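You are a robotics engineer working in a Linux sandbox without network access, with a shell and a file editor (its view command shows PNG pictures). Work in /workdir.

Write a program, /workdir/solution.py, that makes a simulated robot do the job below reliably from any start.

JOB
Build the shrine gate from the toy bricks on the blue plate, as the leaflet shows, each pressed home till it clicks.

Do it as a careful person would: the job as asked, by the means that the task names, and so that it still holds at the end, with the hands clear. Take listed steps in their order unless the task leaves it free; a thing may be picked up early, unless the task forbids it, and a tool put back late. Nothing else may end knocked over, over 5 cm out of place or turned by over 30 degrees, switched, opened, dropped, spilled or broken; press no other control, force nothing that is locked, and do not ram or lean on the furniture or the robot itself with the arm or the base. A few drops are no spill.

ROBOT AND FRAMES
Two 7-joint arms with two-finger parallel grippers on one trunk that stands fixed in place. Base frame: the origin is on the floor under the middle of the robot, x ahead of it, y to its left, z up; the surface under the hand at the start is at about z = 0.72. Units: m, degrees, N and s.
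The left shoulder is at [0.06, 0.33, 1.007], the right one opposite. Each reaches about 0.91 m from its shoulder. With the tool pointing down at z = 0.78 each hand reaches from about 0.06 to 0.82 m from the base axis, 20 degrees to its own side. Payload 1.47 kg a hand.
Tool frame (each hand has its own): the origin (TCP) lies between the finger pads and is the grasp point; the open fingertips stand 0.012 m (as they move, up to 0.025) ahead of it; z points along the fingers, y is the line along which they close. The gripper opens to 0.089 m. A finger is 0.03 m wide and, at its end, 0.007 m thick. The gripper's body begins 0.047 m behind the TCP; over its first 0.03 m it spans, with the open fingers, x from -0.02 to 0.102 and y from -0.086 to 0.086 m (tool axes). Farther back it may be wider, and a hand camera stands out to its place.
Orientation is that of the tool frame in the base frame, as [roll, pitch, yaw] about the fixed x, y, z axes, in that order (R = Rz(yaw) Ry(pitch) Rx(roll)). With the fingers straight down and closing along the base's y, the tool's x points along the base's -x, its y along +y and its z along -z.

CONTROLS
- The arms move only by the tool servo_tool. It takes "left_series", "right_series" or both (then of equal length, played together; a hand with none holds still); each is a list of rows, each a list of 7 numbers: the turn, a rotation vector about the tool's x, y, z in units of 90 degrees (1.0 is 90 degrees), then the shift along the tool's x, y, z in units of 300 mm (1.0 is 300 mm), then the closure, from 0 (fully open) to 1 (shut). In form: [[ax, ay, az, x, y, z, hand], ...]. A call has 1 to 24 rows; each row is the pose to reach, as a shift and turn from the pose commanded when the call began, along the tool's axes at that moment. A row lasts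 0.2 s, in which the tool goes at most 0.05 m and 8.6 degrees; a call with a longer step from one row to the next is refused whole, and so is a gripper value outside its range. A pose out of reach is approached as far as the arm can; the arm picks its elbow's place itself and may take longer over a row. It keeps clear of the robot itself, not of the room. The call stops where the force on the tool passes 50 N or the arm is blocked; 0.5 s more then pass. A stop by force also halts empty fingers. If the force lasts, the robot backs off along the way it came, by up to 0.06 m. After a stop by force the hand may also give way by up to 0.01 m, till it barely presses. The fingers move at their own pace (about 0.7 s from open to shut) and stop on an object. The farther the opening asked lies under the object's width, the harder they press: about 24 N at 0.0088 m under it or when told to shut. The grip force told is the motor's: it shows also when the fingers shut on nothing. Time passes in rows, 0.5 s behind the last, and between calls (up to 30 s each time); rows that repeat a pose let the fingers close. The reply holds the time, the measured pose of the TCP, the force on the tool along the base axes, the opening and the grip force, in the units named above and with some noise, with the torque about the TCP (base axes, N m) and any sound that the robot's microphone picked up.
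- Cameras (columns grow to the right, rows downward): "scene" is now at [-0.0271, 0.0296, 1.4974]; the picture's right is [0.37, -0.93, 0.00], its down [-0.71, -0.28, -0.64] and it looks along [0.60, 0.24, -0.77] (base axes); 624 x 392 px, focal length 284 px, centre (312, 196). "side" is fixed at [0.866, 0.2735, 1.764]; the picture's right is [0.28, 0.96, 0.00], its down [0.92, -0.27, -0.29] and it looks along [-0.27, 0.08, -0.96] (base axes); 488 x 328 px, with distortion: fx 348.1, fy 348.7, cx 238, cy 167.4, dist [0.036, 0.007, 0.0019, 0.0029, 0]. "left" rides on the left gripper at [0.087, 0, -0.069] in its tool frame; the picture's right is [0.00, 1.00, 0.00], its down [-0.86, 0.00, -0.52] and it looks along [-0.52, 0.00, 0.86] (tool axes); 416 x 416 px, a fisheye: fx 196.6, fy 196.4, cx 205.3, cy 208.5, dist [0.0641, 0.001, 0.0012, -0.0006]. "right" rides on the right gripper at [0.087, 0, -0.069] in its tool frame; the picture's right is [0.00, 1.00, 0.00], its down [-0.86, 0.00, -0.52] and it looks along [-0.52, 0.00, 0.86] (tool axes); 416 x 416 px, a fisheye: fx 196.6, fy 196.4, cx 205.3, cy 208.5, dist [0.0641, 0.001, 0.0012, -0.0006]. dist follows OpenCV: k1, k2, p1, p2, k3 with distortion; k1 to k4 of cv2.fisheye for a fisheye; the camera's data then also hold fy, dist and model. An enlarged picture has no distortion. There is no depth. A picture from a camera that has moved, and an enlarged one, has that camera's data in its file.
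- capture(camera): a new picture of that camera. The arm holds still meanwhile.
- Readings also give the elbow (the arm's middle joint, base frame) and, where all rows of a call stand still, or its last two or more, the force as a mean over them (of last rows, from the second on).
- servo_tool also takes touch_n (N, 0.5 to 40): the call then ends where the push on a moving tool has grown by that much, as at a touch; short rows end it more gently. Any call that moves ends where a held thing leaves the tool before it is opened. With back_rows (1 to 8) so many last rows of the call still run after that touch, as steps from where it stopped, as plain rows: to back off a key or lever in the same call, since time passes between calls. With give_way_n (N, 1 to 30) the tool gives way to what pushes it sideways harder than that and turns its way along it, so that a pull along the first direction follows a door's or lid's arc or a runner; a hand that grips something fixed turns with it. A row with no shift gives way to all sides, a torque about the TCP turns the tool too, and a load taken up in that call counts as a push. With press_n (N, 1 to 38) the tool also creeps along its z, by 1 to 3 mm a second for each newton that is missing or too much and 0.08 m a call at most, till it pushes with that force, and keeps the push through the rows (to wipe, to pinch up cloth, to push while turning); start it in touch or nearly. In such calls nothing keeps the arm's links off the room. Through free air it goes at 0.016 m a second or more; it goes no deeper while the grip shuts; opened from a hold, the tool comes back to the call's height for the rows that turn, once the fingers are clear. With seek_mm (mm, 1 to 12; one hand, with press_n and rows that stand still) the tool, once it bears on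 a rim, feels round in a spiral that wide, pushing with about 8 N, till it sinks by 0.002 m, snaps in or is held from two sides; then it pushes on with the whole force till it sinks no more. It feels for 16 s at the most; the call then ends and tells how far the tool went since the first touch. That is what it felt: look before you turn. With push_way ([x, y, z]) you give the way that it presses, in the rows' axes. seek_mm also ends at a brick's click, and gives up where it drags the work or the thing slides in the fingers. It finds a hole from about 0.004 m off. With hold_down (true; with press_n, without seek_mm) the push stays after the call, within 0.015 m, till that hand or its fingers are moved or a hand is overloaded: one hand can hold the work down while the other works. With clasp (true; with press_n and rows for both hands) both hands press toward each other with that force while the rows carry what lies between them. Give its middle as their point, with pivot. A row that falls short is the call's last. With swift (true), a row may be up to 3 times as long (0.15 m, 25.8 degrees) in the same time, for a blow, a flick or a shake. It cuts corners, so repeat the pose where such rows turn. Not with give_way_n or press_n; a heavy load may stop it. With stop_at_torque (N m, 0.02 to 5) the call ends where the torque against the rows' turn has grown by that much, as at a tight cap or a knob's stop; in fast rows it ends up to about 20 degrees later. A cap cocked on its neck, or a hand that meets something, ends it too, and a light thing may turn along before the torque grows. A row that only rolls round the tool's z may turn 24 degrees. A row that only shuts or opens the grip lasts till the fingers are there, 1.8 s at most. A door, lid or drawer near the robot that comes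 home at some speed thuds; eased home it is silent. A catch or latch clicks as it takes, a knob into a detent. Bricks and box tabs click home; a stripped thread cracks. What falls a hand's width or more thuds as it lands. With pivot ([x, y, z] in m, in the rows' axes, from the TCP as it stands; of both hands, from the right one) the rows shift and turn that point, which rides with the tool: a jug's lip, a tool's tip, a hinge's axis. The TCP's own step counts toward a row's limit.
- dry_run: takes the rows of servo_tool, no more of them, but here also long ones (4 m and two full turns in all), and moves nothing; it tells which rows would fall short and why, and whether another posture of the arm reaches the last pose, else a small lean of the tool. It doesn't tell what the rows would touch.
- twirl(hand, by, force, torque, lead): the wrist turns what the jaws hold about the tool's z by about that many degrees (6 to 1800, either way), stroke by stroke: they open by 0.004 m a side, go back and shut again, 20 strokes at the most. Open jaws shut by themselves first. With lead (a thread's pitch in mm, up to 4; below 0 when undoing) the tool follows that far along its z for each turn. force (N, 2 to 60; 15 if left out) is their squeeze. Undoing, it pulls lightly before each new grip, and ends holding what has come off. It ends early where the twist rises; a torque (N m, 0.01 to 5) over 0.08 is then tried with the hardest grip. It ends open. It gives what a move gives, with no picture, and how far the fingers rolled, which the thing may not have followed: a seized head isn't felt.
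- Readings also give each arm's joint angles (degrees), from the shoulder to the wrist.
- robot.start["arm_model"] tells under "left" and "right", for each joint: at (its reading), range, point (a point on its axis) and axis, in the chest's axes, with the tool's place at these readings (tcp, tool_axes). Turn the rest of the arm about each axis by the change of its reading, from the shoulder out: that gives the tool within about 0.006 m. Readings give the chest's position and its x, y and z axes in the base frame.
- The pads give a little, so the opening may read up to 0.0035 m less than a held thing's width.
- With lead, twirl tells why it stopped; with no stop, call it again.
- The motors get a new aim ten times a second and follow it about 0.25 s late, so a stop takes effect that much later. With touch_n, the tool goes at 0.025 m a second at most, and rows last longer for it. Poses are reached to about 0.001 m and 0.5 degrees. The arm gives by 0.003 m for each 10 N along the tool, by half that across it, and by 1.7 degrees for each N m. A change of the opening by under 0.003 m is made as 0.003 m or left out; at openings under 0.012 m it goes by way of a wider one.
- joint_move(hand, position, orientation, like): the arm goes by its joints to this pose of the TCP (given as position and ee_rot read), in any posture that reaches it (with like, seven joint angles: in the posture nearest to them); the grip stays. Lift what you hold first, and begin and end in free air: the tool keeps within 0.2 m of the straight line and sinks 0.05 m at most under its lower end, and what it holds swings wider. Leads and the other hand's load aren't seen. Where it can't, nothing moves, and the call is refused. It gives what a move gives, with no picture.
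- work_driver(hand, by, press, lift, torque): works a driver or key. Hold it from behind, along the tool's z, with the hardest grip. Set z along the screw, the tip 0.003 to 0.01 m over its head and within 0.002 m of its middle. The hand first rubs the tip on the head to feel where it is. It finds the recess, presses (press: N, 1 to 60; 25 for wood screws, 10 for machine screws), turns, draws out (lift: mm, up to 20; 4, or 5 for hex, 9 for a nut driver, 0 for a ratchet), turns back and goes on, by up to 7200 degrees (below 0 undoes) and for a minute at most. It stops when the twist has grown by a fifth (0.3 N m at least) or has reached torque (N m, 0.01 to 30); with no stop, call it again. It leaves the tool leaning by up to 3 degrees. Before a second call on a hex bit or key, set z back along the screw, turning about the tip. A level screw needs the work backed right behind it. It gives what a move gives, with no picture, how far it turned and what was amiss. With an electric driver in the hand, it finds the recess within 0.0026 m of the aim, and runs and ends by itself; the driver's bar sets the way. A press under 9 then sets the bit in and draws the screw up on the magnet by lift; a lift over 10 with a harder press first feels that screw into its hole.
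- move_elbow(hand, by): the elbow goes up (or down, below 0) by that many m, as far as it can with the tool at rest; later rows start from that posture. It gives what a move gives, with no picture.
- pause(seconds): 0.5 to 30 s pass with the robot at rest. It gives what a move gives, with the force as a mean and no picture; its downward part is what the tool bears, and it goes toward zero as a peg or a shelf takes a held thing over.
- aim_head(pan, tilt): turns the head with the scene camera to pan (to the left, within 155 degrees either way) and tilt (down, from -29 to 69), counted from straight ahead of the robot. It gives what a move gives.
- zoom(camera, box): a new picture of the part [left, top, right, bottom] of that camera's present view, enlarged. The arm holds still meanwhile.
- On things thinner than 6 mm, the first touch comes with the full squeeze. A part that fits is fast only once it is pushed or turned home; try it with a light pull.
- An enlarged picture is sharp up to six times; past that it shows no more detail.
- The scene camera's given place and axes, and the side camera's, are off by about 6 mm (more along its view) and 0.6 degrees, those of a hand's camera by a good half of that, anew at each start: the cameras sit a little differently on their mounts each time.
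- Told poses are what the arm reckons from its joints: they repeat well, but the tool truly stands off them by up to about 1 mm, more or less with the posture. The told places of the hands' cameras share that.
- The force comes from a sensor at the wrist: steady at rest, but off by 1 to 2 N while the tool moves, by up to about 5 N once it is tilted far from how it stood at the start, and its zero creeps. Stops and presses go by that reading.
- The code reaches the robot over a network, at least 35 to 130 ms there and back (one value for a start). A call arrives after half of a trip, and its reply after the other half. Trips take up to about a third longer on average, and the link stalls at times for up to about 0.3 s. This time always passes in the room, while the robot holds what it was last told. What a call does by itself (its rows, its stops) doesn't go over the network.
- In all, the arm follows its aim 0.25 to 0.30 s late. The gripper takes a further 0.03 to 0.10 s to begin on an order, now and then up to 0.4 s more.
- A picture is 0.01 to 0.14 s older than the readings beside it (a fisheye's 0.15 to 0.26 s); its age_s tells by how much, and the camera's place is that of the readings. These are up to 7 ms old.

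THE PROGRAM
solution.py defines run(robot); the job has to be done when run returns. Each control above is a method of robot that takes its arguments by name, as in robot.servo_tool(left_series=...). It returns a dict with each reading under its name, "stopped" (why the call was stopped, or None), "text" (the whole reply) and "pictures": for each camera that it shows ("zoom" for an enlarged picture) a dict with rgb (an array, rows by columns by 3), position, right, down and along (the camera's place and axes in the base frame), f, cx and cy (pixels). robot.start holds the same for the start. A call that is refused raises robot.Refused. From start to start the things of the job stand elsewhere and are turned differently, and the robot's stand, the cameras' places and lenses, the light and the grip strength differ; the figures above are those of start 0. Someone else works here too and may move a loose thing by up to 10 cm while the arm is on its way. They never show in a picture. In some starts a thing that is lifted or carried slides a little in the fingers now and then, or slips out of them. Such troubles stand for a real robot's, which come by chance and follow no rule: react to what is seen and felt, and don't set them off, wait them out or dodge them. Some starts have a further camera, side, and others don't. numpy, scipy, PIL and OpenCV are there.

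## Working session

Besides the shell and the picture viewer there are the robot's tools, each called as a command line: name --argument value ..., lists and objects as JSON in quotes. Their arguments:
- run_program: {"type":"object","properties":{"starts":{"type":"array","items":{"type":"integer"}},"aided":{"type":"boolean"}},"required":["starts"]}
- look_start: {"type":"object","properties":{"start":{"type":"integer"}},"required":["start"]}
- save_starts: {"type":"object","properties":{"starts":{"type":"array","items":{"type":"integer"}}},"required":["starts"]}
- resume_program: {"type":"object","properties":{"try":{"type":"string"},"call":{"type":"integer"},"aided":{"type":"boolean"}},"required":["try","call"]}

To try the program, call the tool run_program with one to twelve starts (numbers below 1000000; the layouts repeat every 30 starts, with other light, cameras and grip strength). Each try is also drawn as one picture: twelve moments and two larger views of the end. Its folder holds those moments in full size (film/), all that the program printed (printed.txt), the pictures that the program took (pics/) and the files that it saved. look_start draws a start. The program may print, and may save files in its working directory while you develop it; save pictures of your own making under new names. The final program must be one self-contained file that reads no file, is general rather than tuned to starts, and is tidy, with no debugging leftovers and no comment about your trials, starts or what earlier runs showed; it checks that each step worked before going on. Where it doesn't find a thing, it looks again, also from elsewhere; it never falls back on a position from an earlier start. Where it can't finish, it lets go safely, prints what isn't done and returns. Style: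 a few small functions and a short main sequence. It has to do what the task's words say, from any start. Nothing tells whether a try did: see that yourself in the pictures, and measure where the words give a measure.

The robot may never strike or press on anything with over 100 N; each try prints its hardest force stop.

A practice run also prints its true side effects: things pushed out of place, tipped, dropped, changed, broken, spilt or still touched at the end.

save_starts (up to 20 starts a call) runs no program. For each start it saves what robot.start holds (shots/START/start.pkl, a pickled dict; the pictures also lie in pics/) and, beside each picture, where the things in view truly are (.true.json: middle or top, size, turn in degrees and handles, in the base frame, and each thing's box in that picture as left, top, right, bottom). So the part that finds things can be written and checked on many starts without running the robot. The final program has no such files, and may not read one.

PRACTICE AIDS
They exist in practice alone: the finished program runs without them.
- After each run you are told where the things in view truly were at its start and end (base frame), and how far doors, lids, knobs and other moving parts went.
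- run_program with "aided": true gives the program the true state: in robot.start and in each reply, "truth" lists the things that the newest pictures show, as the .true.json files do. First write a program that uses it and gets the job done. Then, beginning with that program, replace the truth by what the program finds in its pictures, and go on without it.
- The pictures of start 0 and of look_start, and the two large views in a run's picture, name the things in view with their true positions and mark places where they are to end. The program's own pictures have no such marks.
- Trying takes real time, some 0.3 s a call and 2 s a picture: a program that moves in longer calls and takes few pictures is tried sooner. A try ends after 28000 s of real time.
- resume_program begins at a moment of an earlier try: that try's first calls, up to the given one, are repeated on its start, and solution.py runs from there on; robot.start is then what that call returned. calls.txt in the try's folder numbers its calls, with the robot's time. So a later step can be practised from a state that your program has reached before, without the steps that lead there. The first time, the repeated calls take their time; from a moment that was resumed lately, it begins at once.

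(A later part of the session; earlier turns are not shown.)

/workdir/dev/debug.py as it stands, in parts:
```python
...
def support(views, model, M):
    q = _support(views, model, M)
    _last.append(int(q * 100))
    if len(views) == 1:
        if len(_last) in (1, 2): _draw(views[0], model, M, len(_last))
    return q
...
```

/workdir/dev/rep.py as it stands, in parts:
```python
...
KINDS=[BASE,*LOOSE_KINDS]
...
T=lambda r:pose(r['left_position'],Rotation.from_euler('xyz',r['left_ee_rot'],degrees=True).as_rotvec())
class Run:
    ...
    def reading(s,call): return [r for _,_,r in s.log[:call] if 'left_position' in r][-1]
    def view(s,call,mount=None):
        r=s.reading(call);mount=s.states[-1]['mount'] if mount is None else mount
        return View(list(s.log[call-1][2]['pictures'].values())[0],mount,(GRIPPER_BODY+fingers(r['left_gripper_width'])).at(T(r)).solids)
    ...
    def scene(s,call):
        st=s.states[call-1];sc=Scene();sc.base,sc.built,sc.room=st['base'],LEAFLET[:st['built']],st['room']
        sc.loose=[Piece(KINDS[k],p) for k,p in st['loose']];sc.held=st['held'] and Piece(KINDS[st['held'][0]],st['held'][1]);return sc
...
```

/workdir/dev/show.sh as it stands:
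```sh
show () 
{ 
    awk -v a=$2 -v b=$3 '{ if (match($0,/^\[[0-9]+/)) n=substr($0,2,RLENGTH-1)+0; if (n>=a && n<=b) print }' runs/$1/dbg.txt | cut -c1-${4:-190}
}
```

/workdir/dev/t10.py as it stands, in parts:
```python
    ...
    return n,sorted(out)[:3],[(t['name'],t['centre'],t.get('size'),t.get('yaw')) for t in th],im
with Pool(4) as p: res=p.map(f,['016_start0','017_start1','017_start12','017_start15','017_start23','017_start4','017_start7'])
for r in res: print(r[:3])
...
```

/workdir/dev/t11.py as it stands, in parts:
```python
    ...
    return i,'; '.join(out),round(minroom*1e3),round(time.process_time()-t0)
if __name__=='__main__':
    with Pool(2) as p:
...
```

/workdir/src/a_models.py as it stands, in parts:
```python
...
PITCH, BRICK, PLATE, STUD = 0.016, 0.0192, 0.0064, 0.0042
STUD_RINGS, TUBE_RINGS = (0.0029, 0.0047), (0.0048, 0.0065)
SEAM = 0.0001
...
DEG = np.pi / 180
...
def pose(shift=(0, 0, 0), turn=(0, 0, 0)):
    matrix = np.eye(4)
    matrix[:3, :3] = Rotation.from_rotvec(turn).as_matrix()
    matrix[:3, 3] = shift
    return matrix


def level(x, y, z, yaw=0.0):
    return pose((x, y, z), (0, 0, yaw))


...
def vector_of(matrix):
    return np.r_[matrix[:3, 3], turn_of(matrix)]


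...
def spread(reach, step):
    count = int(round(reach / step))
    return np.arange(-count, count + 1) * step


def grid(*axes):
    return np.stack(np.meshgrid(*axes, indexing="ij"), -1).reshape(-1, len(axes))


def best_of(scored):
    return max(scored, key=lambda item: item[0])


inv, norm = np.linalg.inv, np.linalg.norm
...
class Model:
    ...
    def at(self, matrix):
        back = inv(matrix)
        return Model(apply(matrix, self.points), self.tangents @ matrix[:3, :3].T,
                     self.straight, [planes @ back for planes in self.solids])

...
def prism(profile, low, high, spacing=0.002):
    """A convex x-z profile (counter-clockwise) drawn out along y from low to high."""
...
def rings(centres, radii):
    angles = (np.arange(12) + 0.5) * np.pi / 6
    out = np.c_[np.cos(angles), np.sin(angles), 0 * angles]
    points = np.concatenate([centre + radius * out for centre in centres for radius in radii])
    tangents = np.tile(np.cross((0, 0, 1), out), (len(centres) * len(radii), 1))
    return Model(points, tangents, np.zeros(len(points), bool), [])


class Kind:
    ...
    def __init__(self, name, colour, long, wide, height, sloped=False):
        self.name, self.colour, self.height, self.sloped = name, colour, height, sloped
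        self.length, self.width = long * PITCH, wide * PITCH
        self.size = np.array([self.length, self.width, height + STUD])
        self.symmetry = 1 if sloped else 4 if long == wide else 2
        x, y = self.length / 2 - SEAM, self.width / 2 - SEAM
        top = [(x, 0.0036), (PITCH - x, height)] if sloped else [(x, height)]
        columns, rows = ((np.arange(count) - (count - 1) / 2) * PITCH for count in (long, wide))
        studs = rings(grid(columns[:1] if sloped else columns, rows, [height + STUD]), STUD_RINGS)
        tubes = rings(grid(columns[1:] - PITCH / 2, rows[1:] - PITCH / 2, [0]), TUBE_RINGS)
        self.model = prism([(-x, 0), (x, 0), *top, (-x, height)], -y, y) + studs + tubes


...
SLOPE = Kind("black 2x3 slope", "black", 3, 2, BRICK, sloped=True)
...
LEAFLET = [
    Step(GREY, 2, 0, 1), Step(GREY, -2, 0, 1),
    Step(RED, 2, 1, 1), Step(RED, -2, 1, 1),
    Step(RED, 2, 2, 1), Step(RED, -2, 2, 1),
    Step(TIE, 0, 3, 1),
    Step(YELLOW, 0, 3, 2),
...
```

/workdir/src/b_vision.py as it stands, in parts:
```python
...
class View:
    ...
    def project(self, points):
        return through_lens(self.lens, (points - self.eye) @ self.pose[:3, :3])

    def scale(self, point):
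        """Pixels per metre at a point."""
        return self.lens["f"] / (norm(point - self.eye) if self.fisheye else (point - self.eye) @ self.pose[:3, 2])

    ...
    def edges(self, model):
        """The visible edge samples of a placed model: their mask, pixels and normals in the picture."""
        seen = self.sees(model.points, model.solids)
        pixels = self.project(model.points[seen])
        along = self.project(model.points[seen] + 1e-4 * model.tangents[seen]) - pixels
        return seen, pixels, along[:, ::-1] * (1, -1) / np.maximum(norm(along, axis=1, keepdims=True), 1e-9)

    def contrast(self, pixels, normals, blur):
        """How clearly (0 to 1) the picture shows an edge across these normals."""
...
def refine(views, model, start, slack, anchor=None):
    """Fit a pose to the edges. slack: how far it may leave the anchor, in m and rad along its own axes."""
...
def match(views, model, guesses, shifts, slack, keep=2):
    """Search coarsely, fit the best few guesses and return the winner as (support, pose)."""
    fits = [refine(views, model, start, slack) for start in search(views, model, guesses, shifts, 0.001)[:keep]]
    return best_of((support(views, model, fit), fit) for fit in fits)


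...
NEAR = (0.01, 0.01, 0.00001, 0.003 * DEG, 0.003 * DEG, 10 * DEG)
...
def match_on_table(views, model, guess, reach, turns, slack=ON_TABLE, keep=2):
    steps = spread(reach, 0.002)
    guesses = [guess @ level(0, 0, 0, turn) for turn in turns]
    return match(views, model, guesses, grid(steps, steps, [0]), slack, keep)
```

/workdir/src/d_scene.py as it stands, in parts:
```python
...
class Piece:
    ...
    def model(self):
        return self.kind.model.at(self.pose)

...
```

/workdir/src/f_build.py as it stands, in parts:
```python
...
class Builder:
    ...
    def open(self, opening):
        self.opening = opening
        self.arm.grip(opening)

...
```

View /workdir/dev/m1.png

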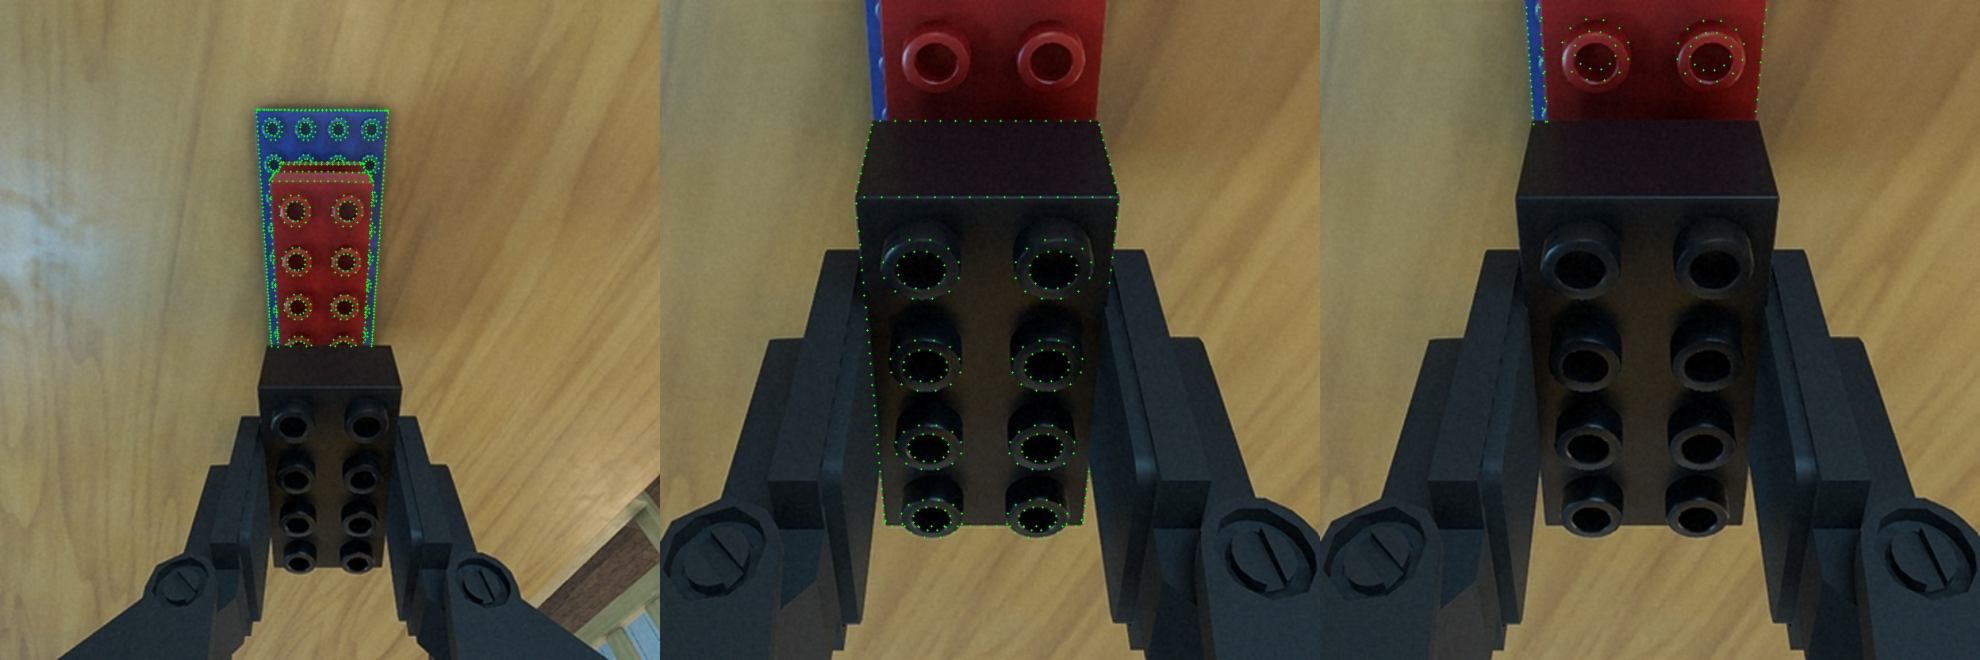

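```bash
cd /workdir; . dev/show.sh; python3 - <<'E'
import cv2,numpy as np
ims=[cv2.imread(f'runs/018_start0/ov_{n}.jpg') for n in ('607_1','701_1','744_1')]
cv2.imwrite('dev/m1.png',np.hstack([cv2.resize(i,(660,660),interpolation=cv2.INTER_AREA) for i in ims]))
E
show 018_start0 608 618 130; echo; show 018_start0 702 727 130; echo;  show 018_start0 745 761 130
```

```text
[609 981s]     2 z=0.8620 off [0.23 0.2  1.37] tilt [-0.16 -0.1 ] yaw 0.0 F [0.0, -0.3, 0.1] w 0.0317  the force on the tool 
[610 982s]     L z=0.8620 off [ 0.08 -0.01  1.37] tilt [0.04 0.1 ] yaw 0.0 F [-0.6, -0.2, 5.1] w 0.0317  
[611 983s]     L z=0.8619 off [ 0.16 -0.06  1.27] tilt [0.14 0.3 ] yaw 0.0 F [-1.6, 0.2, 10.0] w 0.0317  
[612 984s]     L z=0.8619 off [ 0.11 -0.04  1.27] tilt [0.34 0.59] yaw 0.0 F [-0.5, -0.1, 15.3] w 0.0317  
[613 985s]     L z=0.8618 off [ 0.18 -0.09  1.17] tilt [0.45 0.79] yaw 0.0 F [-1.2, 0.0, 20.2] w 0.0317  
[614 986s]     L z=0.8615 off [ 0.2  -0.35  0.87] tilt [0.35 1.09] yaw 0.0 F [-2.2, -0.2, 25.2] w 0.0317  
[615 987s]     L z=0.8612 off [ 0.2  -0.52  0.58] tilt [0.35 1.39] yaw 0.0 F [-2.8, -1.4, 30.2] w 0.0317  
[616 988s]     L z=0.8607 off [ 0.02 -0.63  0.08] tilt [0.45 1.49] yaw 0.0 F [-3.3, -1.1, 34.8] w 0.0317  
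[617 989s]     L z=0.8605 off [ 0.09 -0.68 -0.12] tilt [0.55 1.69] yaw 0.0 F [-3.9, -0.9, 39.3] w 0.0317  
[618 990s]     L z=0.8611 off [-0.06 -0.2   0.47] tilt [-0.06 -0.  ] yaw 0.0 F [-0.2, -0.4, 0.4] w 0.0317  

[703 1169s]     2 z=0.8605 off [-0.1  -0.1   3.02] tilt [0.17 0.  ] yaw -0.2 F [0.2, -0.2, 0.1] w 0.0317  the force on the tool 
[704 1170s]     L z=0.8603 off [-0.08 -0.14  2.84] tilt [0.37 0.2 ] yaw -0.2 F [-0.2, -0.7, 4.5] w 0.0317  
[705 1171s]     L z=0.8597 off [-0.45  0.06  2.27] tilt [0.57 0.6 ] yaw -0.1 F [1.1, 0.0, 8.5] w 0.0317  
[706 1172s]     L z=0.8572 off [-0.08  0.33 -0.24] tilt [0.47 0.7 ] yaw -0.1 F [1.0, 0.0, 12.2] w 0.0317  
[707 1173s]     L z=0.8571 off [-0.13  0.24 -0.33] tilt [0.57 0.9 ] yaw -0.2 F [-1.1, 0.1, 20.4] w 0.0317  
[708 1174s]     L z=0.8570 off [-0.25 -0.05 -0.42] tilt [0.67 1.1 ] yaw -0.2 F [-2.5, 0.1, 25.0] w 0.0317  
[709 1175s]     L z=0.8568 off [-0.16 -0.24 -0.61] tilt [0.67 1.4 ] yaw -0.2 F [-2.6, -0.8, 28.9] w 0.0317  
[710 1176s]     L z=0.8560 off [-0.22 -0.31 -1.4 ] tilt [0.67 1.8 ] yaw -0.2 F [-1.6, -0.3, 33.1] w 0.0319  
[711 1178s]     L z=0.8508 off [-0.15 -0.07 -6.61] tilt [0.67 1.7 ] yaw -0.2 F [-0.4, -0.4, 0.5] w 0.0317  the force on the tool c
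[712 1179s]     L z=0.8515 off [ 0.11 -0.79 -5.95] tilt [0.37 0.7 ] yaw 0.0 F [0.3, 0.1, 0.1] w 0.0317  pop
[713 1180s]      z=0.8514  F [0.0, -0.3, -0.3] w 0.042  
[715 1182s]      z=0.8964  F [0.2, -0.5, -0.4] w 0.0  
[717 1188s]     2 z=0.8762  F [-0.2, -0.3, 0.2] w 0.0  the force on the tool 
[718 1188s]     L z=0.8761  F [-0.6, 0.3, 4.6] w 0.0  
[719 1190s]     L z=0.8760  F [-1.8, 0.2, 9.8] w 0.0  
[720 1190s]     L z=0.8758  F [-0.6, -0.1, 15.3] w 0.0  
[721 1192s]     L z=0.8757  F [-1.3, 0.2, 19.9] w 0.0  
[722 1192s]     L z=0.8754  F [-2.8, 0.5, 24.6] w 0.0  
[723 1194s]     L z=0.8753  F [-4.0, 0.4, 29.6] w 0.0  
[724 1194s]     L z=0.8752  F [-4.1, 0.8, 34.2] w 0.0  
[725 1196s]     L z=0.8751  F [-3.4, 0.4, 38.7] w 0.0  
[726 1196s]     L z=0.8759  F [0.3, -0.3, 1.6] w 0.0  click
tamp 727 True clicks 1
[727 1198s] tamp True [] cpu 0.1

[746 1232s]     2 z=0.8688 off [0.38 0.04 5.78] tilt [ 0.02 -0.1 ] yaw 0.1 F [0.6, -0.6, 0.0] w 0.0317  the force on the tool 
[747 1233s]     L z=0.8686 off [0.41 0.   5.6 ] tilt [-0.18 -0.  ] yaw -0.0 F [0.4, -0.7, 4.3] w 0.0317  
[748 1234s]     L z=0.8671 off [ 0.12 -0.1   4.1 ] tilt [-0.18 -0.2 ] yaw -0.0 F [0.9, -0.5, 6.4] w 0.0317  
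[749 1235s]     L z=0.8651 off [ 0.84 -0.09  2.13] tilt [-0.38 -0.4 ] yaw -0.1 F [0.9, -0.9, 11.2] w 0.0317  
[750 1236s]     L z=0.8650 off [ 0.89 -0.09  2.07] tilt [-0.68 -0.5 ] yaw -0.1 F [-0.4, -1.1, 17.7] w 0.0317  
[751 1237s]     L z=0.8639 off [0.45 0.22 0.99] tilt [-0.78 -0.9 ] yaw -0.1 F [-1.5, -0.3, 21.6] w 0.0317  
[752 1238s]     L z=0.8627 off [ 0.32  0.15 -0.22] tilt [-0.68 -1.1 ] yaw -0.1 F [-2.0, 0.0, 25.7] w 0.0317  click
[753 1239s]     L z=0.8634 off [0.1  0.46 0.41] tilt [-0.28 -0.  ] yaw 0.1 F [0.4, -0.3, 0.4] w 0.0317  pop
[754 1240s]      z=0.8627  F [-0.1, -0.4, -0.8] w 0.0416  
[756 1242s]      z=0.9079  F [0.0, -0.3, -0.6] w 0.0  
[758 1248s]     2 z=0.8764  F [-0.3, -0.3, 0.3] w 0.0  the force on the tool 
[759 1249s]     L z=0.8762  F [0.6, -0.8, 4.2] w 0.0  click
[760 1250s]     L z=0.8763  F [0.2, -0.2, 0.4] w 0.0  
tamp 761 True clicks 1
[761 1251s] tamp True [] cpu 0.0
The shrine gate is built.
```

View /workdir/dev/m1.png

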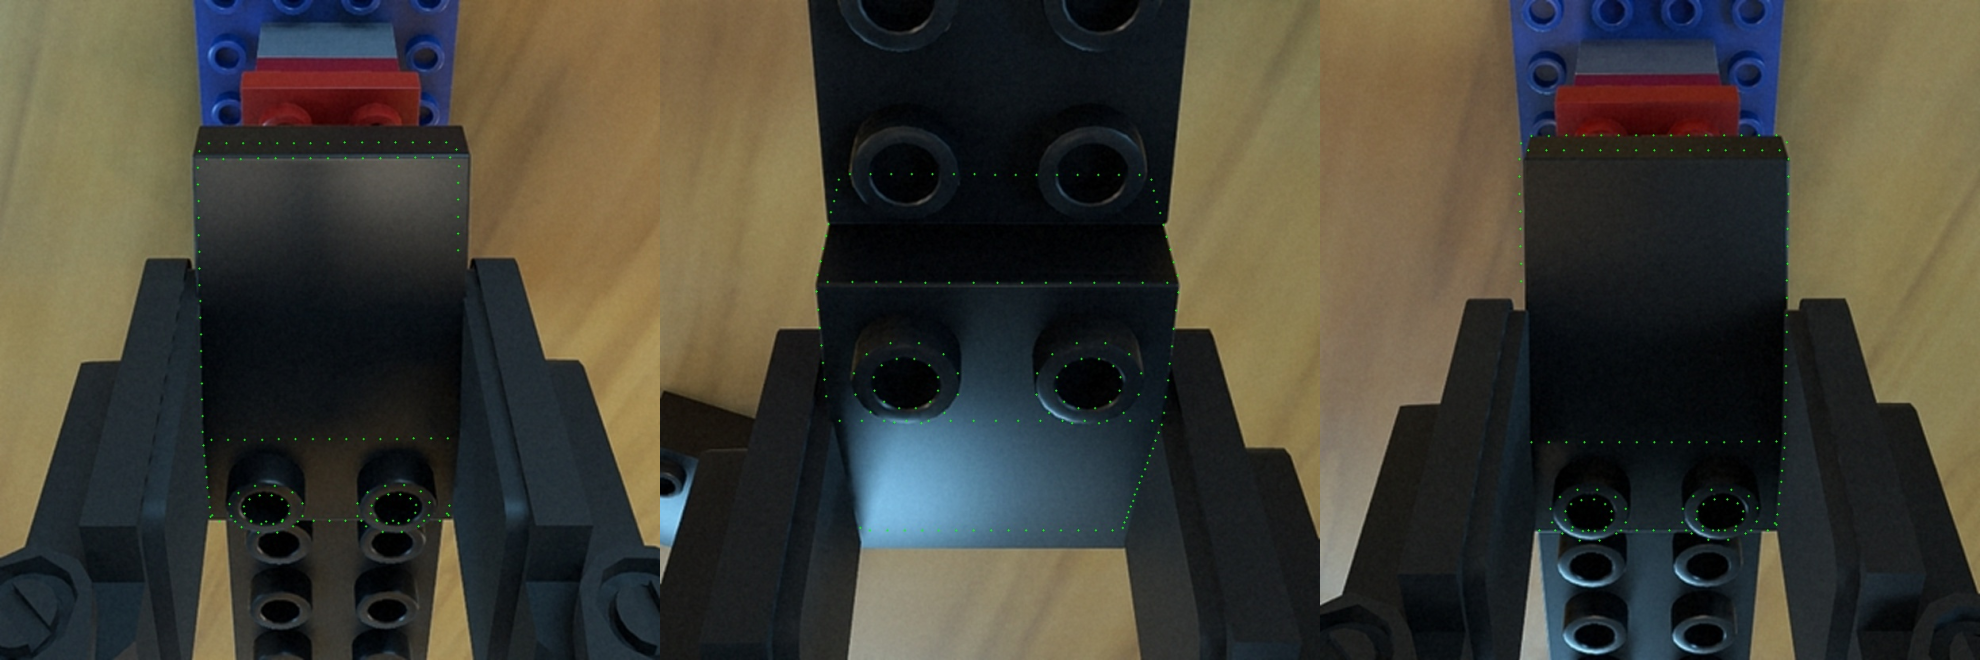

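```bash
cd /workdir; . dev/show.sh; show 018_start1 180 212 150; echo; show 018_start4 252 272 150; python3 - <<'E'
import pickle,glob,collections
c=collections.Counter()
for f in glob.glob('runs/01[678]*/log.pkl'):
    for n,kw,r in pickle.load(open(f,'rb'))[1]:
        if r.get('heard'): c[repr(r['heard'])]+=1
        if r.get('stopped'): c['STOP '+''.join(ch for ch in r['stopped'] if not ch.isdigit())[:110]]+=1
for k,v in c.most_common(): print(v,k)
E
```

```text
[182 283s]     4 z=0.7452  F [-0.4, -0.4, -0.2] w 0.0423  
[183 284s]      z=0.7451  F [-0.2, -0.3, 0.0] w 0.0315  
[184 285s] pick w 0.0315 [88] cpu 0.3
[187 290s] sight held [-0.06 -0.08  0.   -0.   -0.23  0.13] base [-0.52 -0.13  0.    0.    0.   -0.03] [89, 95, 39, 43, 43, 44] cpu 0.5
[189 294s]     4 z=0.8170 off [-0.09 -0.09  7.8 ] tilt [-0.13 -0.1 ] yaw 0.1 F [-0.1, -0.5, -0.3] w 0.0315  
[190 294s] sight held [-0.03  0.06  0.   -0.    0.13 -0.13] base [0.24 0.15 0.   0.   0.   0.05] [85, 93] cpu 0.3
[192 298s]     2 z=0.8125 off [-0.23 -0.71  3.3 ] tilt [-0.01 -0.  ] yaw 0.2 F [-0.2, -0.3, -0.1] w 0.0315  the force on the tool 
[193 299s]     L z=0.8124 off [-0.16 -0.22  3.2 ] tilt [-0.01  0.1 ] yaw 0.2 F [-1.1, -0.6, 5.1] w 0.0315  
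[194 300s]     L z=0.8123 off [-0.21 -0.34  3.1 ] tilt [-0.11  0.3 ] yaw 0.2 F [-1.7, -0.6, 9.9] w 0.0315  
[195 301s]     L z=0.8122 off [-0.21 -0.32  3.  ] tilt [-0.21  0.7 ] yaw 0.2 F [-1.1, 0.1, 14.4] w 0.0315  
[196 302s]     L z=0.8122 off [-0.23 -0.11  3.  ] tilt [-0.11 -0.  ] yaw 0.2 F [-0.6, -0.2, 0.7] w 0.0315  
[198 303s] sight FAILED the base plate is not where it was seen [88, 44]
Setback: the base plate is not where it was seen.
  recover at 198 step 6
[202 309s]      z=0.8043  F [-1.0, -0.4, 1.4] w 0.0315  the force on the tool click
[202 309s] put_down FAILED the left arm did not get where it should []
Setback: the left arm did not get where it should.
  recover at 202 step 6
[203 311s] put_down FAILED the left arm did not get where it should []
Setback: the left arm did not get where it should.
  recover at 203 step 6
[205 313s]      z=0.7895  F [-0.8, -0.5, 0.8] w 0.0313  the force on the tool 
[205 313s] put_down FAILED the left arm did not get where it should []
Setback: the left arm did not get where it should.
  recover at 205 step 6
[208 318s] put_down FAILED the left arm did not get where it should []
Setback: the left arm did not get where it should.
  recover at 208 step 6
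[211 323s]      z=0.7556  F [-0.3, -0.4, -0.1] w 0.0228  pop
[211 323s] put_down FAILED the left arm did not get where it should []
Setback: the left arm did not get where it should.
  recover at 211 step 6

[255 389s] sight held [ 1.36  0.23  0.   -0.   -0.12 -0.06] base [ 0.18  2.3   0.    0.    0.   -0.19] [61, 90, 66, 60, 33, 33] cpu 0.4
[257 393s]     4 z=0.8279 off [ 0.03 -0.2   7.8 ] tilt [-0.12  0.  ] yaw -0.2 F [-0.2, 0.4, -0.8] w 0.0316  
[258 393s] sight held [-0.22  0.1   0.    0.   -0.52 -0.03] base [ 0.62 -0.09  0.    0.    0.    0.13] [75, 71] cpu 0.3
[260 396s]     2 z=0.8255 off [ 0.07 -0.42  5.4 ] tilt [0.26 0.1 ] yaw 0.2 F [-0.3, 0.5, -0.2] w 0.0316  the force on the tool 
[261 397s]     L z=0.8255 off [ 0.07 -0.53  5.4 ] tilt [0.25 0.3 ] yaw 0.3 F [-0.9, 0.9, 4.6] w 0.0316  
[262 398s]     L z=0.8255 off [ 0.06 -0.49  5.4 ] tilt [0.35 0.6 ] yaw 0.3 F [-0.5, 1.6, 8.9] w 0.0316  
[263 399s]     L z=0.8255 off [ 0.03 -0.44  5.41] tilt [0.45 0.7 ] yaw 0.3 F [-1.7, 1.1, 15.1] w 0.0316  
[264 400s]     L z=0.8250 off [-0.24  0.05  4.9 ] tilt [0.26 0.1 ] yaw 0.2 F [-0.3, 0.5, -1.4] w 0.0316  
[266 402s] sight FAILED the base plate is not where it was seen [75, 37]
Setback: the base plate is not where it was seen.
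  recover at 266 step 7
[270 409s]      z=0.8196  F [-1.0, 0.6, 1.2] w 0.0316  the force on the tool click
[270 409s] put_down FAILED the left arm did not get where it should []
Setback: the left arm did not get where it should.
  recover at 270 step 7
[271 411s] put_down FAILED the left arm did not get where it should []
Setback: the left arm did not get where it should.
  recover at 271 step 7
[272 412s] put_down FAILED the left arm did not get where it should []
Setback: the left arm did not get where it should.
  recover at 272 step 7
226 STOP stopped in row  (left hand): the force on the tool changed by as much as was asked; the commanded pose now lie
107 'click'
10 STOP stopped in row  (left hand): the held thing left the tool; the commanded pose is now the measured one
7 STOP stopped in row  (left hand): the force on the tool passed its limit at  N (the readings are from after the sto
6 'thud'
6 STOP stopped in row  (left hand): the arm was blocked (forearm on something outside); the commanded pose is now the
3 'pop'
```

```bash
cd /workdir; cat > dev/t12.py <<'E'
from rep import *
import re
def slope(lip,flat=PITCH):
    x,y=0.024-SEAM,0.016-SEAM
    return prism([(-x,0),(x,0),(x,lip),(flat-x,BRICK),(-x,BRICK)],-y,y)+rings(grid([-0.016],[-0.008,0.008],[BRICK+STUD]),STUD_RINGS)
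cases=[]
for n,calls in (('018_start0',(607,701,744)),('018_start7',None),('017_start12',None)):
    R=Run(n)
    for i,(nm,kw,r) in enumerate(R.log):
        st=R.states[i]
        if nm=='zoom' and st and st['held'] and KINDS[st['held'][0]] is SLOPE and T(R.reading(i+1))[2,3]<0.875:
            cases.append((n,i+1,R.view(i+1),T(R.reading(i+1)),R.states[i+1]['held'][1]))
for n,c,v,tool,h in cases:
    out=[]
    for lip in (3.6,4.8,5.6,6.0,6.4,6.8,7.4):
        m=slope(lip/1e3)
        fits=[refine([v],m,tool@pose((dx,0,dz))@h,(.004,.001,.002,.03*DEG,.3*DEG,.3*DEG)) for dx in (-.002,0,.002) for dz in (-.002,0,.002)]
        q,f=best_of((support([v],m,f),f) for f in fits);out.append(f'{lip}:{q:.2f}({(inv(tool)@f)[2,3]*1e3:.1f})')
    print(n,c,*out)
E
python3 dev/t12.py
```

```text
018_start0 607 3.6:0.54(28.9) 4.8:0.56(28.9) 5.6:0.63(29.3) 6.0:0.64(29.1) 6.4:0.63(29.0) 6.8:0.61(29.2) 7.4:0.65(29.1)
018_start0 701 3.6:0.62(29.0) 4.8:0.66(28.1) 5.6:0.68(28.4) 6.0:0.70(28.6) 6.4:0.70(28.8) 6.8:0.70(29.0) 7.4:0.70(29.2)
018_start0 744 3.6:0.55(35.3) 4.8:0.52(35.1) 5.6:0.54(35.1) 6.0:0.55(35.0) 6.4:0.56(34.9) 6.8:0.51(35.1) 7.4:0.51(35.0)
018_start7 486 3.6:0.52(29.1) 4.8:0.58(29.1) 5.6:0.59(29.5) 6.0:0.64(29.3) 6.4:0.68(29.3) 6.8:0.67(29.3) 7.4:0.62(29.3)
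018_start7 541 3.6:0.54(28.8) 4.8:0.57(28.7) 5.6:0.56(28.8) 6.0:0.56(28.8) 6.4:0.62(29.1) 6.8:0.63(29.0) 7.4:0.64(29.0)
017_start12 401 3.6:0.57(29.4) 4.8:0.58(29.6) 5.6:0.63(30.3) 6.0:0.64(29.8) 6.4:0.66(29.7) 6.8:0.63(29.6) 7.4:0.60(29.7)
017_start12 457 3.6:0.57(31.1) 4.8:0.59(31.2) 5.6:0.59(31.3) 6.0:0.59(31.6) 6.4:0.61(31.5) 6.8:0.65(31.5) 7.4:0.64(31.3)
```

```bash
cd /workdir; sed -i 's/top = \[(x, 0.0036), (PITCH - x, height)\]/top = [(x, PLATE), (PITCH - x, height)]/' src/a_models.py; cat > dev/t13.py <<'E'
from rep import *
import re
from multiprocessing import Pool
def cases(n):
    R=Run(n);prev=-9
    for l in open(f'runs/{n}/dbg.txt'):
        m=re.match(r'\[(\d+) .*\] sight held',l)
        if m:
            c=int(m.group(1));sc=R.scene(c);tool=T(R.reading(c));step=LEAFLET[len(sc.built)]
            h=(tool@sc.held.pose)[2,3]-(sc.base@step.seat)[2,3]
            yield n,c,R.view(c),tool,sc,0.008 if h>0.025 else 0.002
def search_all(views, model, guesses, shifts, blur, keep):
    found=[]
    for guess in guesses:
        placed, total, count = model.at(guess), np.zeros(len(shifts)), 10
        for view in views:
            seen, _, normals = view.edges(placed)
            some = np.arange(seen.sum())[::1 + seen.sum() // 400]
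            weights = np.where(model.straight[seen][some], 1, 0.3)
            pixels = view.project(placed.points[seen][some] + shifts[:, None])
            total += view.contrast(pixels, normals[some], blur * view.scale(guess[:3, 3])) @ weights
            count += weights.sum()
        found+=[(total[k]/count,pose(shifts[k])@guess) for k in np.argsort(-total)[:keep]]
    return [m for _,m in sorted(found,key=lambda i:-i[0])[:keep]]
def bestfit(v,model,starts,slack,anchor=None):
    return best_of((support([v],model,f),f) for f in (refine([v],model,s,slack,anchor) for s in starts))
def f(n):
    out=[]
    for n,c,v,tool,sc,reach in cases(n):
        v.blockers+=sc.held.model.at(tool).solids;g=sc.gate;res=[];ts=[]
        def go(fn):
            t=time.process_time();res.append(fn());ts.append(time.process_time()-t)
        go(lambda:match_on_table([v],g,sc.base,reach,[0],NEAR,1))
        st=spread(reach,0.001);G=[sc.base@level(0,0,0,a) for a in spread(.6*DEG,.6*DEG)]
        go(lambda:bestfit(v,g,search_all([v],g,G,grid(st,st,[0]),0.0005,1),NEAR))
        go(lambda:bestfit(v,g,search_all([v],g,G,grid(st,st,[0]),0.0005,5),NEAR))
        go(lambda:bestfit(v,g,[res[0][1]@level(*d,0) for d in ((0,0),(.0013,0),(-.0013,0),(0,.0013),(0,-.0013))],NEAR))
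        go(lambda:bestfit(v,g,[res[1][1]@level(*d,0) for d in ((0,0),(.0013,0),(-.0013,0),(0,.0013),(0,-.0013))],NEAR))
        go(lambda:bestfit(v,g,[sc.base],NEAR))
        q,b=best_of(res);seat=LEAFLET[len(sc.built)].seat
        out.append((n,c,reach,len(sc.built),q,[norm(((r@seat)-(b@seat))[:2,3])*1e3 for _,r in res],ts,(inv(sc.base@seat)@b@seat)[:2,3]*1e3))
    return out
if __name__=='__main__':
    with Pool(2) as p: out=sum(p.map(f,['018_start0','018_start7','018_start1','018_start4','017_start12','017_start23']),[])
    pickle.dump(out,open('/tmp/t13.pkl','wb'))
    for reach in (.008,.002):
        E=np.array([o[5] for o in out if o[2]==reach]);print(reach,len(E),'bad>0.4',(E>0.4).sum(0),'t',np.mean([o[6] for o in out],0))
    for o in out:
        if o[4]<0.75 or max(o[5][:5])>0.4 or (o[2]==.002 and abs(o[7]).max()>0.6): print(o[0],o[1],o[2],'s',o[3],f'{o[4]:.2f}',np.array(o[5]).round(1),o[7].round(1))
E
OMP_NUM_THREADS=1 timeout 570 python3 dev/t13.py
```

```text
0.008 73 bad>0.4 [1 0 0 0 0 7] t [0.13 0.16 0.52 0.47 0.48 0.09]
0.002 88 bad>0.4 [3 2 1 0 0 2] t [0.13 0.16 0.52 0.47 0.48 0.09]
018_start0 218 0.002 s 5 0.65 [0. 0. 0. 0. 0. 0.] [-0.6 -0.1]
018_start0 250 0.002 s 6 0.87 [0. 0. 0. 0. 0. 0.] [-0.9  0.7]
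018_start0 341 0.002 s 8 0.71 [0.  0.  0.  0.1 0.  1.5] [-2.3 -0.4]
018_start0 366 0.002 s 9 0.62 [0. 0. 0. 0. 0. 0.] [-0.8 -0. ]
018_start0 465 0.002 s 11 0.75 [1.8 0.  0.  0.  0.  0. ] [-0.5 -0.3]
018_start0 473 0.002 s 11 0.78 [1.8 1.8 0.  0.  0.  1.8] [-1.6  0.1]
018_start0 607 0.002 s 12 0.57 [0. 0. 0. 0. 0. 0.] [-0.5 -0.3]
018_start0 741 0.008 s 13 0.67 [1.3 0.  0.  0.  0.  1.3] [ 1.7 -0.2]
018_start0 744 0.002 s 13 0.61 [0.2 0.4 0.4 0.  0.  0.2] [ 0.1 -0. ]
018_start7 80 0.002 s 2 0.71 [0. 0. 0. 0. 0. 0.] [-0.5 -0.1]
018_start7 96 0.002 s 2 0.73 [0. 0. 0. 0. 0. 0.] [-0.6  0.1]
018_start7 104 0.002 s 2 0.83 [0. 0. 0. 0. 0. 0.] [0.3 0.9]
018_start7 128 0.002 s 3 0.72 [0. 0. 0. 0. 0. 0.] [-0.1 -0.2]
018_start7 198 0.002 s 5 0.74 [0. 0. 0. 0. 0. 0.] [-0.1 -0.2]
018_start7 270 0.002 s 7 0.74 [0. 0. 0. 0. 0. 0.] [0.  0.2]
018_start7 350 0.002 s 9 0.71 [0. 0. 0. 0. 0. 0.] [-0.3  0.4]
018_start7 486 0.002 s 12 0.58 [0. 0. 0. 0. 0. 0.] [-0.1 -0.1]
018_start7 541 0.002 s 13 0.57 [0. 0. 0. 0. 0. 0.] [-0.2 -0.1]
018_start1 95 0.002 s 2 0.75 [0. 0. 0. 0. 0. 0.] [-0.6 -0. ]
018_start4 159 0.002 s 4 0.67 [0. 0. 0. 0. 0. 0.] [0.6 0.3]
018_start4 181 0.002 s 5 0.64 [0. 0. 0. 0. 0. 0.] [-0.3  0. ]
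018_start4 258 0.002 s 7 0.72 [0. 0. 0. 0. 0. 0.] [ 0.6 -0.1]
017_start12 106 0.002 s 2 0.75 [0. 0. 0. 0. 0. 0.] [-0.6  0.1]
017_start12 178 0.002 s 5 0.71 [0. 0. 0. 0. 0. 0.] [0.1 0.1]
017_start12 226 0.002 s 7 0.74 [0. 0. 0. 0. 0. 0.] [-0.5 -0.3]
017_start12 248 0.002 s 8 0.89 [0. 0. 0. 0. 0. 0.] [-0.   0.7]
017_start12 364 0.002 s 11 0.67 [1.8 0.  0.  0.  0.  0. ] [ 0.2 -0.6]
017_start12 376 0.002 s 11 0.72 [0. 0. 0. 0. 0. 0.] [0.1 0. ]
017_start23 124 0.002 s 2 0.68 [0. 0. 0. 0. 0. 0.] [-0.7 -0.2]
017_start23 280 0.002 s 8 0.75 [0. 0. 0. 0. 0. 0.] [-0.7 -0.4]
017_start23 379 0.002 s 10 0.76 [0. 0. 0. 0. 0. 0.] [-0.3  1.2]
017_start23 466 0.002 s 13 0.72 [0. 0. 0. 0. 0. 0.] [-0.5 -0.1]
```

```bash
cd /workdir; cat > dev/t14.py <<'E'
from t13 import *
IN_HAND = (0.004, 0.001, 0.00001, 0.03 * DEG, 0.3 * DEG, 0.3 * DEG)
SLID = (0.004, 0.001, 0.003, 0.03 * DEG, 0.5 * DEG, 0.3 * DEG)
def f(n):
    out=[];R=Run(n);h0=None
    for n,c,v,tool,sc,reach in cases(n):
        if reach>0.005: h0=sc.held.pose;v0=v;t0=tool;k=0;continue
        k+=1
        if k>1: continue
        m=sc.held.kind.model.at(h0);step=LEAFLET[len(sc.built)];row=[]
        # contact height with the nominal hold
        ct=[T(r) for nm,kw,r in R.log[c:c+3] if kw.get('touch_n')==2]
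        z=((ct[0]@h0)[2,3]-(sc.base@step.seat)[2,3])*1e3 if ct else np.nan
        for V,TT in ((v0,t0),(v,tool)):
            q1,f1=bestfit(V,m,[TT@pose((d,0,0)) for d in spread(.0039,.0013)],IN_HAND,TT)
            st=spread(.008,.001);G=[TT@pose(turn=(0,p,0)) for p in spread(8*DEG,4*DEG)]
            S=search_all([V],m,G,grid(st,[0],st)@TT[:3,:3].T,0.0006,6)
            q2,f2=bestfit(V,m,S+[f1],SLID,TT)
            a,b=vector_of(inv(TT)@f1)*U,vector_of(inv(TT)@f2)*U
            row+=[q1,a[0],q2,b[0],b[2],b[4]]
        out.append((n,c,step.kind.name,z,row))
    return out
if __name__=='__main__':
    with Pool(2) as p: out=sum(p.map(f,['018_start0','018_start7','018_start1','018_start4','017_start12','017_start23']),[])
    pickle.dump(out,open('/tmp/t14.pkl','wb'))
    A=np.array([o[4] for o in out]);print(len(A),np.median(A,0),np.median([o[3] for o in out]))
    for n,c,k,z,r in out:
        if max(abs(r[4]),abs(r[10]))>0.7 or not 2.7<z<3.9 or abs(r[1]-r[7])>.5 or min(r[0],r[6])<.6: print(n[4:],c,k[:10],f'touch {z:.1f} |',' '.join(f'{x:.2f}' if i%6 in (0,2) else f'{x:5.1f}'+(' |' if i==5 else '') for i,x in enumerate(r)))
E
OMP_NUM_THREADS=1 timeout 570 python3 dev/t14.py
```

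```text
73 [ 0.74  0.06  0.76 -0.44  0.52 -0.06  0.76  0.11  0.77 -0.28  0.36 -0.17] 3.772924676038958
start0 120 grey 2x2 b touch 3.5 | 0.71  -1.5 0.76  -1.8   0.3  -0.0 | 0.82  -1.0 0.79  -1.4   0.5  -0.2
start0 169 red 2x2 br touch 4.1 | 0.75  -0.3 0.77  -1.1   0.7  -0.0 | 0.70  -1.0 0.70  -0.9  -0.1  -0.0
start0 242 red 2x8 pl touch 4.2 | 0.86  -0.3 0.87  -0.2  -0.2  -0.1 | 0.83  -0.5 0.84  -0.2  -0.4  -0.1
start0 303 yellow 2x2 touch 5.0 | 0.55   0.5 0.71  -1.0   1.5  -0.1 | 0.66   0.4 0.78  -0.9   1.3  -0.3
start0 391 red 2x8 br touch 3.9 | 0.83   0.6 0.86   0.4   0.3  -0.2 | 0.83   0.3 0.83   0.3   0.1  -0.2
start0 465 black 2x4  touch 4.3 | 0.80  -1.1 0.78  -0.9  -0.2  -0.2 | 0.80  -1.1 0.82  -0.8  -0.3  -0.4
start0 566 black 2x4  touch 4.2 | 0.76   0.9 0.76   0.8   0.2  -0.5 | 0.78   0.2 0.79   0.4  -0.3  -0.4
start0 607 black 2x3  touch 4.5 | 0.63  -0.2 0.63  -0.4   0.3  -0.0 | 0.66   0.1 0.62  -0.2   0.3   0.1
start0 744 black 2x3  touch 11.5 | 0.41   0.4 0.58   0.4   6.4  -0.8 | 0.44   3.4 0.54   0.1   6.7  -1.3
start7 36 grey 2x2 b touch 3.7 | 0.74   0.8 0.79  -0.3   1.0  -0.2 | 0.75   0.9 0.78  -0.0   0.9  -0.3
start7 58 grey 2x2 b touch 3.6 | 0.76   0.2 0.77  -1.1   1.3   0.1 | 0.52   0.5 0.73  -0.9   1.3  -0.0
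start7 80 red 2x2 br touch 4.3 | 0.62   0.9 0.79  -0.5   1.3   0.0 | 0.81   0.2 0.78  -0.2   0.4  -0.0
start7 128 red 2x2 br touch 3.9 | 0.72  -0.5 0.72  -1.0   0.5  -0.5 | 0.76  -0.7 0.77  -0.7  -0.0  -0.6
start7 174 red 2x2 br touch 4.6 | 0.69  -0.5 0.76  -1.8   1.3   0.4 | 0.76  -0.0 0.78  -0.8   0.8   0.2
start7 221 red 2x8 pl touch 4.0 | 0.86   0.8 0.86   0.7   0.1  -0.3 | 0.84   0.9 0.87   0.8   0.2  -0.3
start7 311 red 2x2 br touch 3.4 | 0.60   0.2 0.74  -0.9   1.2   0.1 | 0.77   0.3 0.78  -0.3   0.5   0.0
start7 374 red 2x8 br touch 4.2 | 0.83  -0.3 0.86  -0.4   0.2  -0.6 | 0.83  -0.4 0.85  -0.3  -0.1  -0.6
start7 446 black 2x4  touch 3.9 | 0.74   0.0 0.78  -0.5   0.6  -0.4 | 0.83   0.1 0.82  -0.0   0.2  -0.6
start7 541 black 2x3  touch 3.6 | 0.59  -0.4 0.60  -0.8   0.5  -0.0 | 0.64  -0.7 0.60  -1.2   0.5   0.2
start1 141 red 2x2 br touch 3.3 | 0.82  -1.0 0.80  -1.6   0.5   0.1 | 0.77  -0.5 0.80  -0.8   0.2  -0.0
start1 166 red 2x2 br touch 3.1 | 0.82  -0.1 0.85  -0.3   0.2  -0.1 | 0.78   0.5 0.80   0.2   0.4  -0.4
start4 36 grey 2x2 b touch 4.4 | 0.66   0.6 0.66   0.7  -0.1   0.1 | 0.76   0.1 0.76   0.3  -0.2  -0.3
start4 135 red 2x2 br touch 3.6 | 0.63  -0.6 0.70  -1.6   1.0   0.2 | 0.77  -0.5 0.73  -1.0   0.5   0.2
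start4 258 yellow 2x2 touch 5.4 | 0.62   1.4 0.66   0.5   0.9  -0.1 | 0.76   1.1 0.77   0.3   0.9  -0.6
start12 47 grey 2x2 b touch 3.4 | 0.74  -0.4 0.74  -0.5   0.1   0.0 | 0.85   0.4 0.81  -0.3   0.6  -0.0
start12 84 grey 2x2 b touch 3.4 | 0.77   1.2 0.81   0.3   1.0  -0.2 | 0.85   0.9 0.81   0.4   0.6  -0.1
start12 106 red 2x2 br touch 3.9 | 0.82   0.5 0.81  -0.2   0.7   0.2 | 0.76   0.3 0.76  -0.3   0.6   0.2
start12 129 red 2x2 br touch 3.9 | 0.71   0.0 0.84  -1.4   1.4   0.2 | 0.73  -0.0 0.79  -0.9   0.9  -0.0
start12 155 red 2x2 br touch 3.9 | 0.74   1.2 0.73   0.1   1.1  -0.4 | 0.69   0.8 0.77  -0.1   0.9  -0.4
start12 226 yellow 2x2 touch 3.9 | 0.77   0.4 0.80  -0.5   0.9   0.1 | 0.83   0.5 0.82  -0.1   0.6  -0.1
start12 270 red 2x2 br touch 9.3 | 0.41   4.1 0.69  -0.4   5.8   0.5 | 0.47   4.2 0.70  -0.6   6.1   0.9
start12 353 black 2x4  touch 5.3 | 0.78  -0.0 0.76  -0.6   0.6  -0.3 | 0.69  -0.2 0.76  -1.1   0.9  -0.2
start12 401 black 2x3  touch 4.8 | 0.42   2.3 0.62   0.5   1.7  -0.1 | 0.43   2.6 0.67   0.5   1.6  -0.0
start12 457 black 2x3  touch 5.7 | 0.48   0.7 0.65  -1.1   2.9   0.1 | 0.57   1.1 0.61  -0.9   3.1   0.1
start23 48 grey 2x2 b touch 3.9 | 0.70   1.2 0.74   0.3   1.0   0.1 | 0.75   1.2 0.76   0.6   0.7  -0.7
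start23 100 grey 2x2 b touch 3.8 | 0.68   0.6 0.74  -0.3   0.9  -0.1 | 0.79  -0.1 0.73  -0.5   0.5  -0.3
start23 124 red 2x2 br touch 3.9 | 0.70   0.1 0.80  -1.0   1.1  -0.1 | 0.77   0.2 0.79  -0.7   0.9  -0.2
start23 146 red 2x2 br touch 3.8 | 0.77   0.1 0.84  -1.2   1.3  -0.1 | 0.72   0.0 0.77  -0.6   0.6  -0.3
start23 171 red 2x2 br touch 3.6 | 0.71  -0.2 0.75  -1.2   1.0   0.1 | 0.75  -0.3 0.74  -0.7   0.4   0.2
start23 195 red 2x2 br touch 3.5 | 0.71   0.5 0.80  -0.7   1.2   0.1 | 0.73   0.6 0.79  -0.0   0.7  -0.3
start23 218 red 2x8 pl touch 3.9 | 0.85  -0.1 0.84  -0.4   0.4  -0.5 | 0.87   0.1 0.87   0.1   0.1  -0.4
start23 242 yellow 2x2 touch 3.7 | 0.64   0.4 0.70  -0.5   0.8   0.2 | 0.76  -0.1 0.70  -0.3   0.3  -0.1
start23 280 red 2x2 br touch 4.4 | 0.72   0.5 0.79  -0.2   0.7   0.1 | 0.76   0.4 0.81  -0.4   0.7  -0.1
start23 333 red 2x2 br touch 3.9 | 0.64   0.5 0.67  -0.4   1.0  -0.0 | 0.66   0.2 0.70  -0.8   1.1  -0.1
start23 404 black 2x4  touch 4.8 | 0.61   0.2 0.70  -0.6   0.9  -0.5 | 0.74  -0.2 0.77  -0.8   0.7  -0.4
start23 430 black 2x3  touch 4.2 | 0.66   0.0 0.66  -0.3   0.4  -0.0 | 0.67   0.2 0.72  -0.3   0.7   0.1
start23 466 black 2x3  touch 4.0 | 0.40  -0.0 0.64  -0.9   1.3  -0.0 | 0.47  -1.5 0.63  -1.2   1.2   0.3
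```

```bash
cd /workdir; cat > dev/t15.py <<'E'
from t13 import *
SLID = (0.004, 0.001, 0.003, 0.03 * DEG, 0.5 * DEG, 0.3 * DEG)
def model(seam,zin,stud,r0,r1):
    x=0.016-seam
    return prism([(-x,zin),(x,zin),(x,BRICK-zin),(-x,BRICK-zin)],-x,x)+rings(grid([-.008,.008],[-.008,.008],[BRICK+stud]),(r0,r1))
base=(.1,0,4.2,2.9,4.7)
P=[base,(.25,0,4.2,2.9,4.7),(.25,.15,4.2,2.9,4.7),(.35,.25,4.2,2.9,4.7),(.25,.15,3.9,2.9,4.7),(.25,.15,3.6,2.9,4.7),(.25,.15,4.5,2.9,4.7),(.25,.15,4.2,3.1,4.7),(.25,.15,4.2,2.9,4.4),(.25,.15,4.0,3.1,4.4)]
def f(n):
    out=[];R=Run(n)
    for n,c,v,tool,sc,reach in cases(n):
        if reach>0.005: h0=sc.held.pose;v0=v;t0=tool;k=0;continue
        k+=1
        if k>1 or sc.held.kind.symmetry!=4: continue
        ct=[T(r) for nm,kw,r in R.log[c:c+3] if kw.get('touch_n')==2]
        if not ct or ((ct[0]@h0)[2,3]-(sc.base@LEAFLET[len(sc.built)].seat)[2,3])>.0042: continue
        row=[]
        for p in P:
            m=model(*np.array(p)/1e3).at(h0);r=[]
            for V,TT in ((v0,t0),(v,tool)):
                q,F=bestfit(V,m,[TT@pose((d,0,0)) for d in (-.001,0,.001)],SLID,TT);b=vector_of(inv(TT)@F)*U;r+=[q,b[0],b[2],b[4]]
            row.append(r)
        out.append(row)
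    return out
if __name__=='__main__':
    with Pool(2) as p: A=np.array(sum(p.map(f,['018_start0','018_start7','018_start1','018_start4','017_start12','017_start23']),[]))
    print(len(A))
    for i,p in enumerate(P): print(p,A[:,i].mean(0),'sd z',A[:,i,[2,6]].std(0),'hover-close x',(A[:,i,1]-A[:,i,5]).std().round(2))
E
OMP_NUM_THREADS=1 timeout 570 python3 dev/t15.py
```

```text
42
(0.1, 0, 4.2, 2.9, 4.7) [ 0.75 -0.62  0.62 -0.03  0.76 -0.33  0.35 -0.15] sd z [0.42 0.41] hover-close x 0.29
(0.25, 0, 4.2, 2.9, 4.7) [ 0.77 -0.22  0.25  0.01  0.76  0.08 -0.04 -0.09] sd z [0.42 0.42] hover-close x 0.29
(0.25, 0.15, 4.2, 2.9, 4.7) [ 0.76 -0.08  0.11  0.01  0.74  0.27 -0.21 -0.1 ] sd z [0.44 0.42] hover-close x 0.35
(0.35, 0.25, 4.2, 2.9, 4.7) [ 0.74  0.29 -0.23  0.06  0.74  0.57 -0.5   0.05] sd z [0.45 0.44] hover-close x 0.38
(0.25, 0.15, 3.9, 2.9, 4.7) [ 0.75  0.1  -0.32  0.2   0.75  0.4  -0.64  0.29] sd z [0.44 0.39] hover-close x 0.3
(0.25, 0.15, 3.6, 2.9, 4.7) [ 0.72  0.35 -0.79  0.27  0.72  0.58 -1.07  0.48] sd z [0.46 0.39] hover-close x 0.31
(0.25, 0.15, 4.5, 2.9, 4.7) [ 0.74 -0.21  0.53 -0.22  0.77 -0.13  0.43 -0.23] sd z [0.42 0.43] hover-close x 0.31
(0.25, 0.15, 4.2, 3.1, 4.7) [ 0.74 -0.17  0.13  0.15  0.76  0.27 -0.32  0.08] sd z [0.48 0.44] hover-close x 0.35
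(0.25, 0.15, 4.2, 2.9, 4.4) [ 0.72  0.1  -0.11 -0.05  0.73  0.47 -0.42 -0.24] sd z [0.45 0.43] hover-close x 0.32
(0.25, 0.15, 4.0, 3.1, 4.4) [ 0.68  0.15 -0.41  0.25  0.69  0.52 -0.8   0.26] sd z [0.48 0.39] hover-close x 0.35
```

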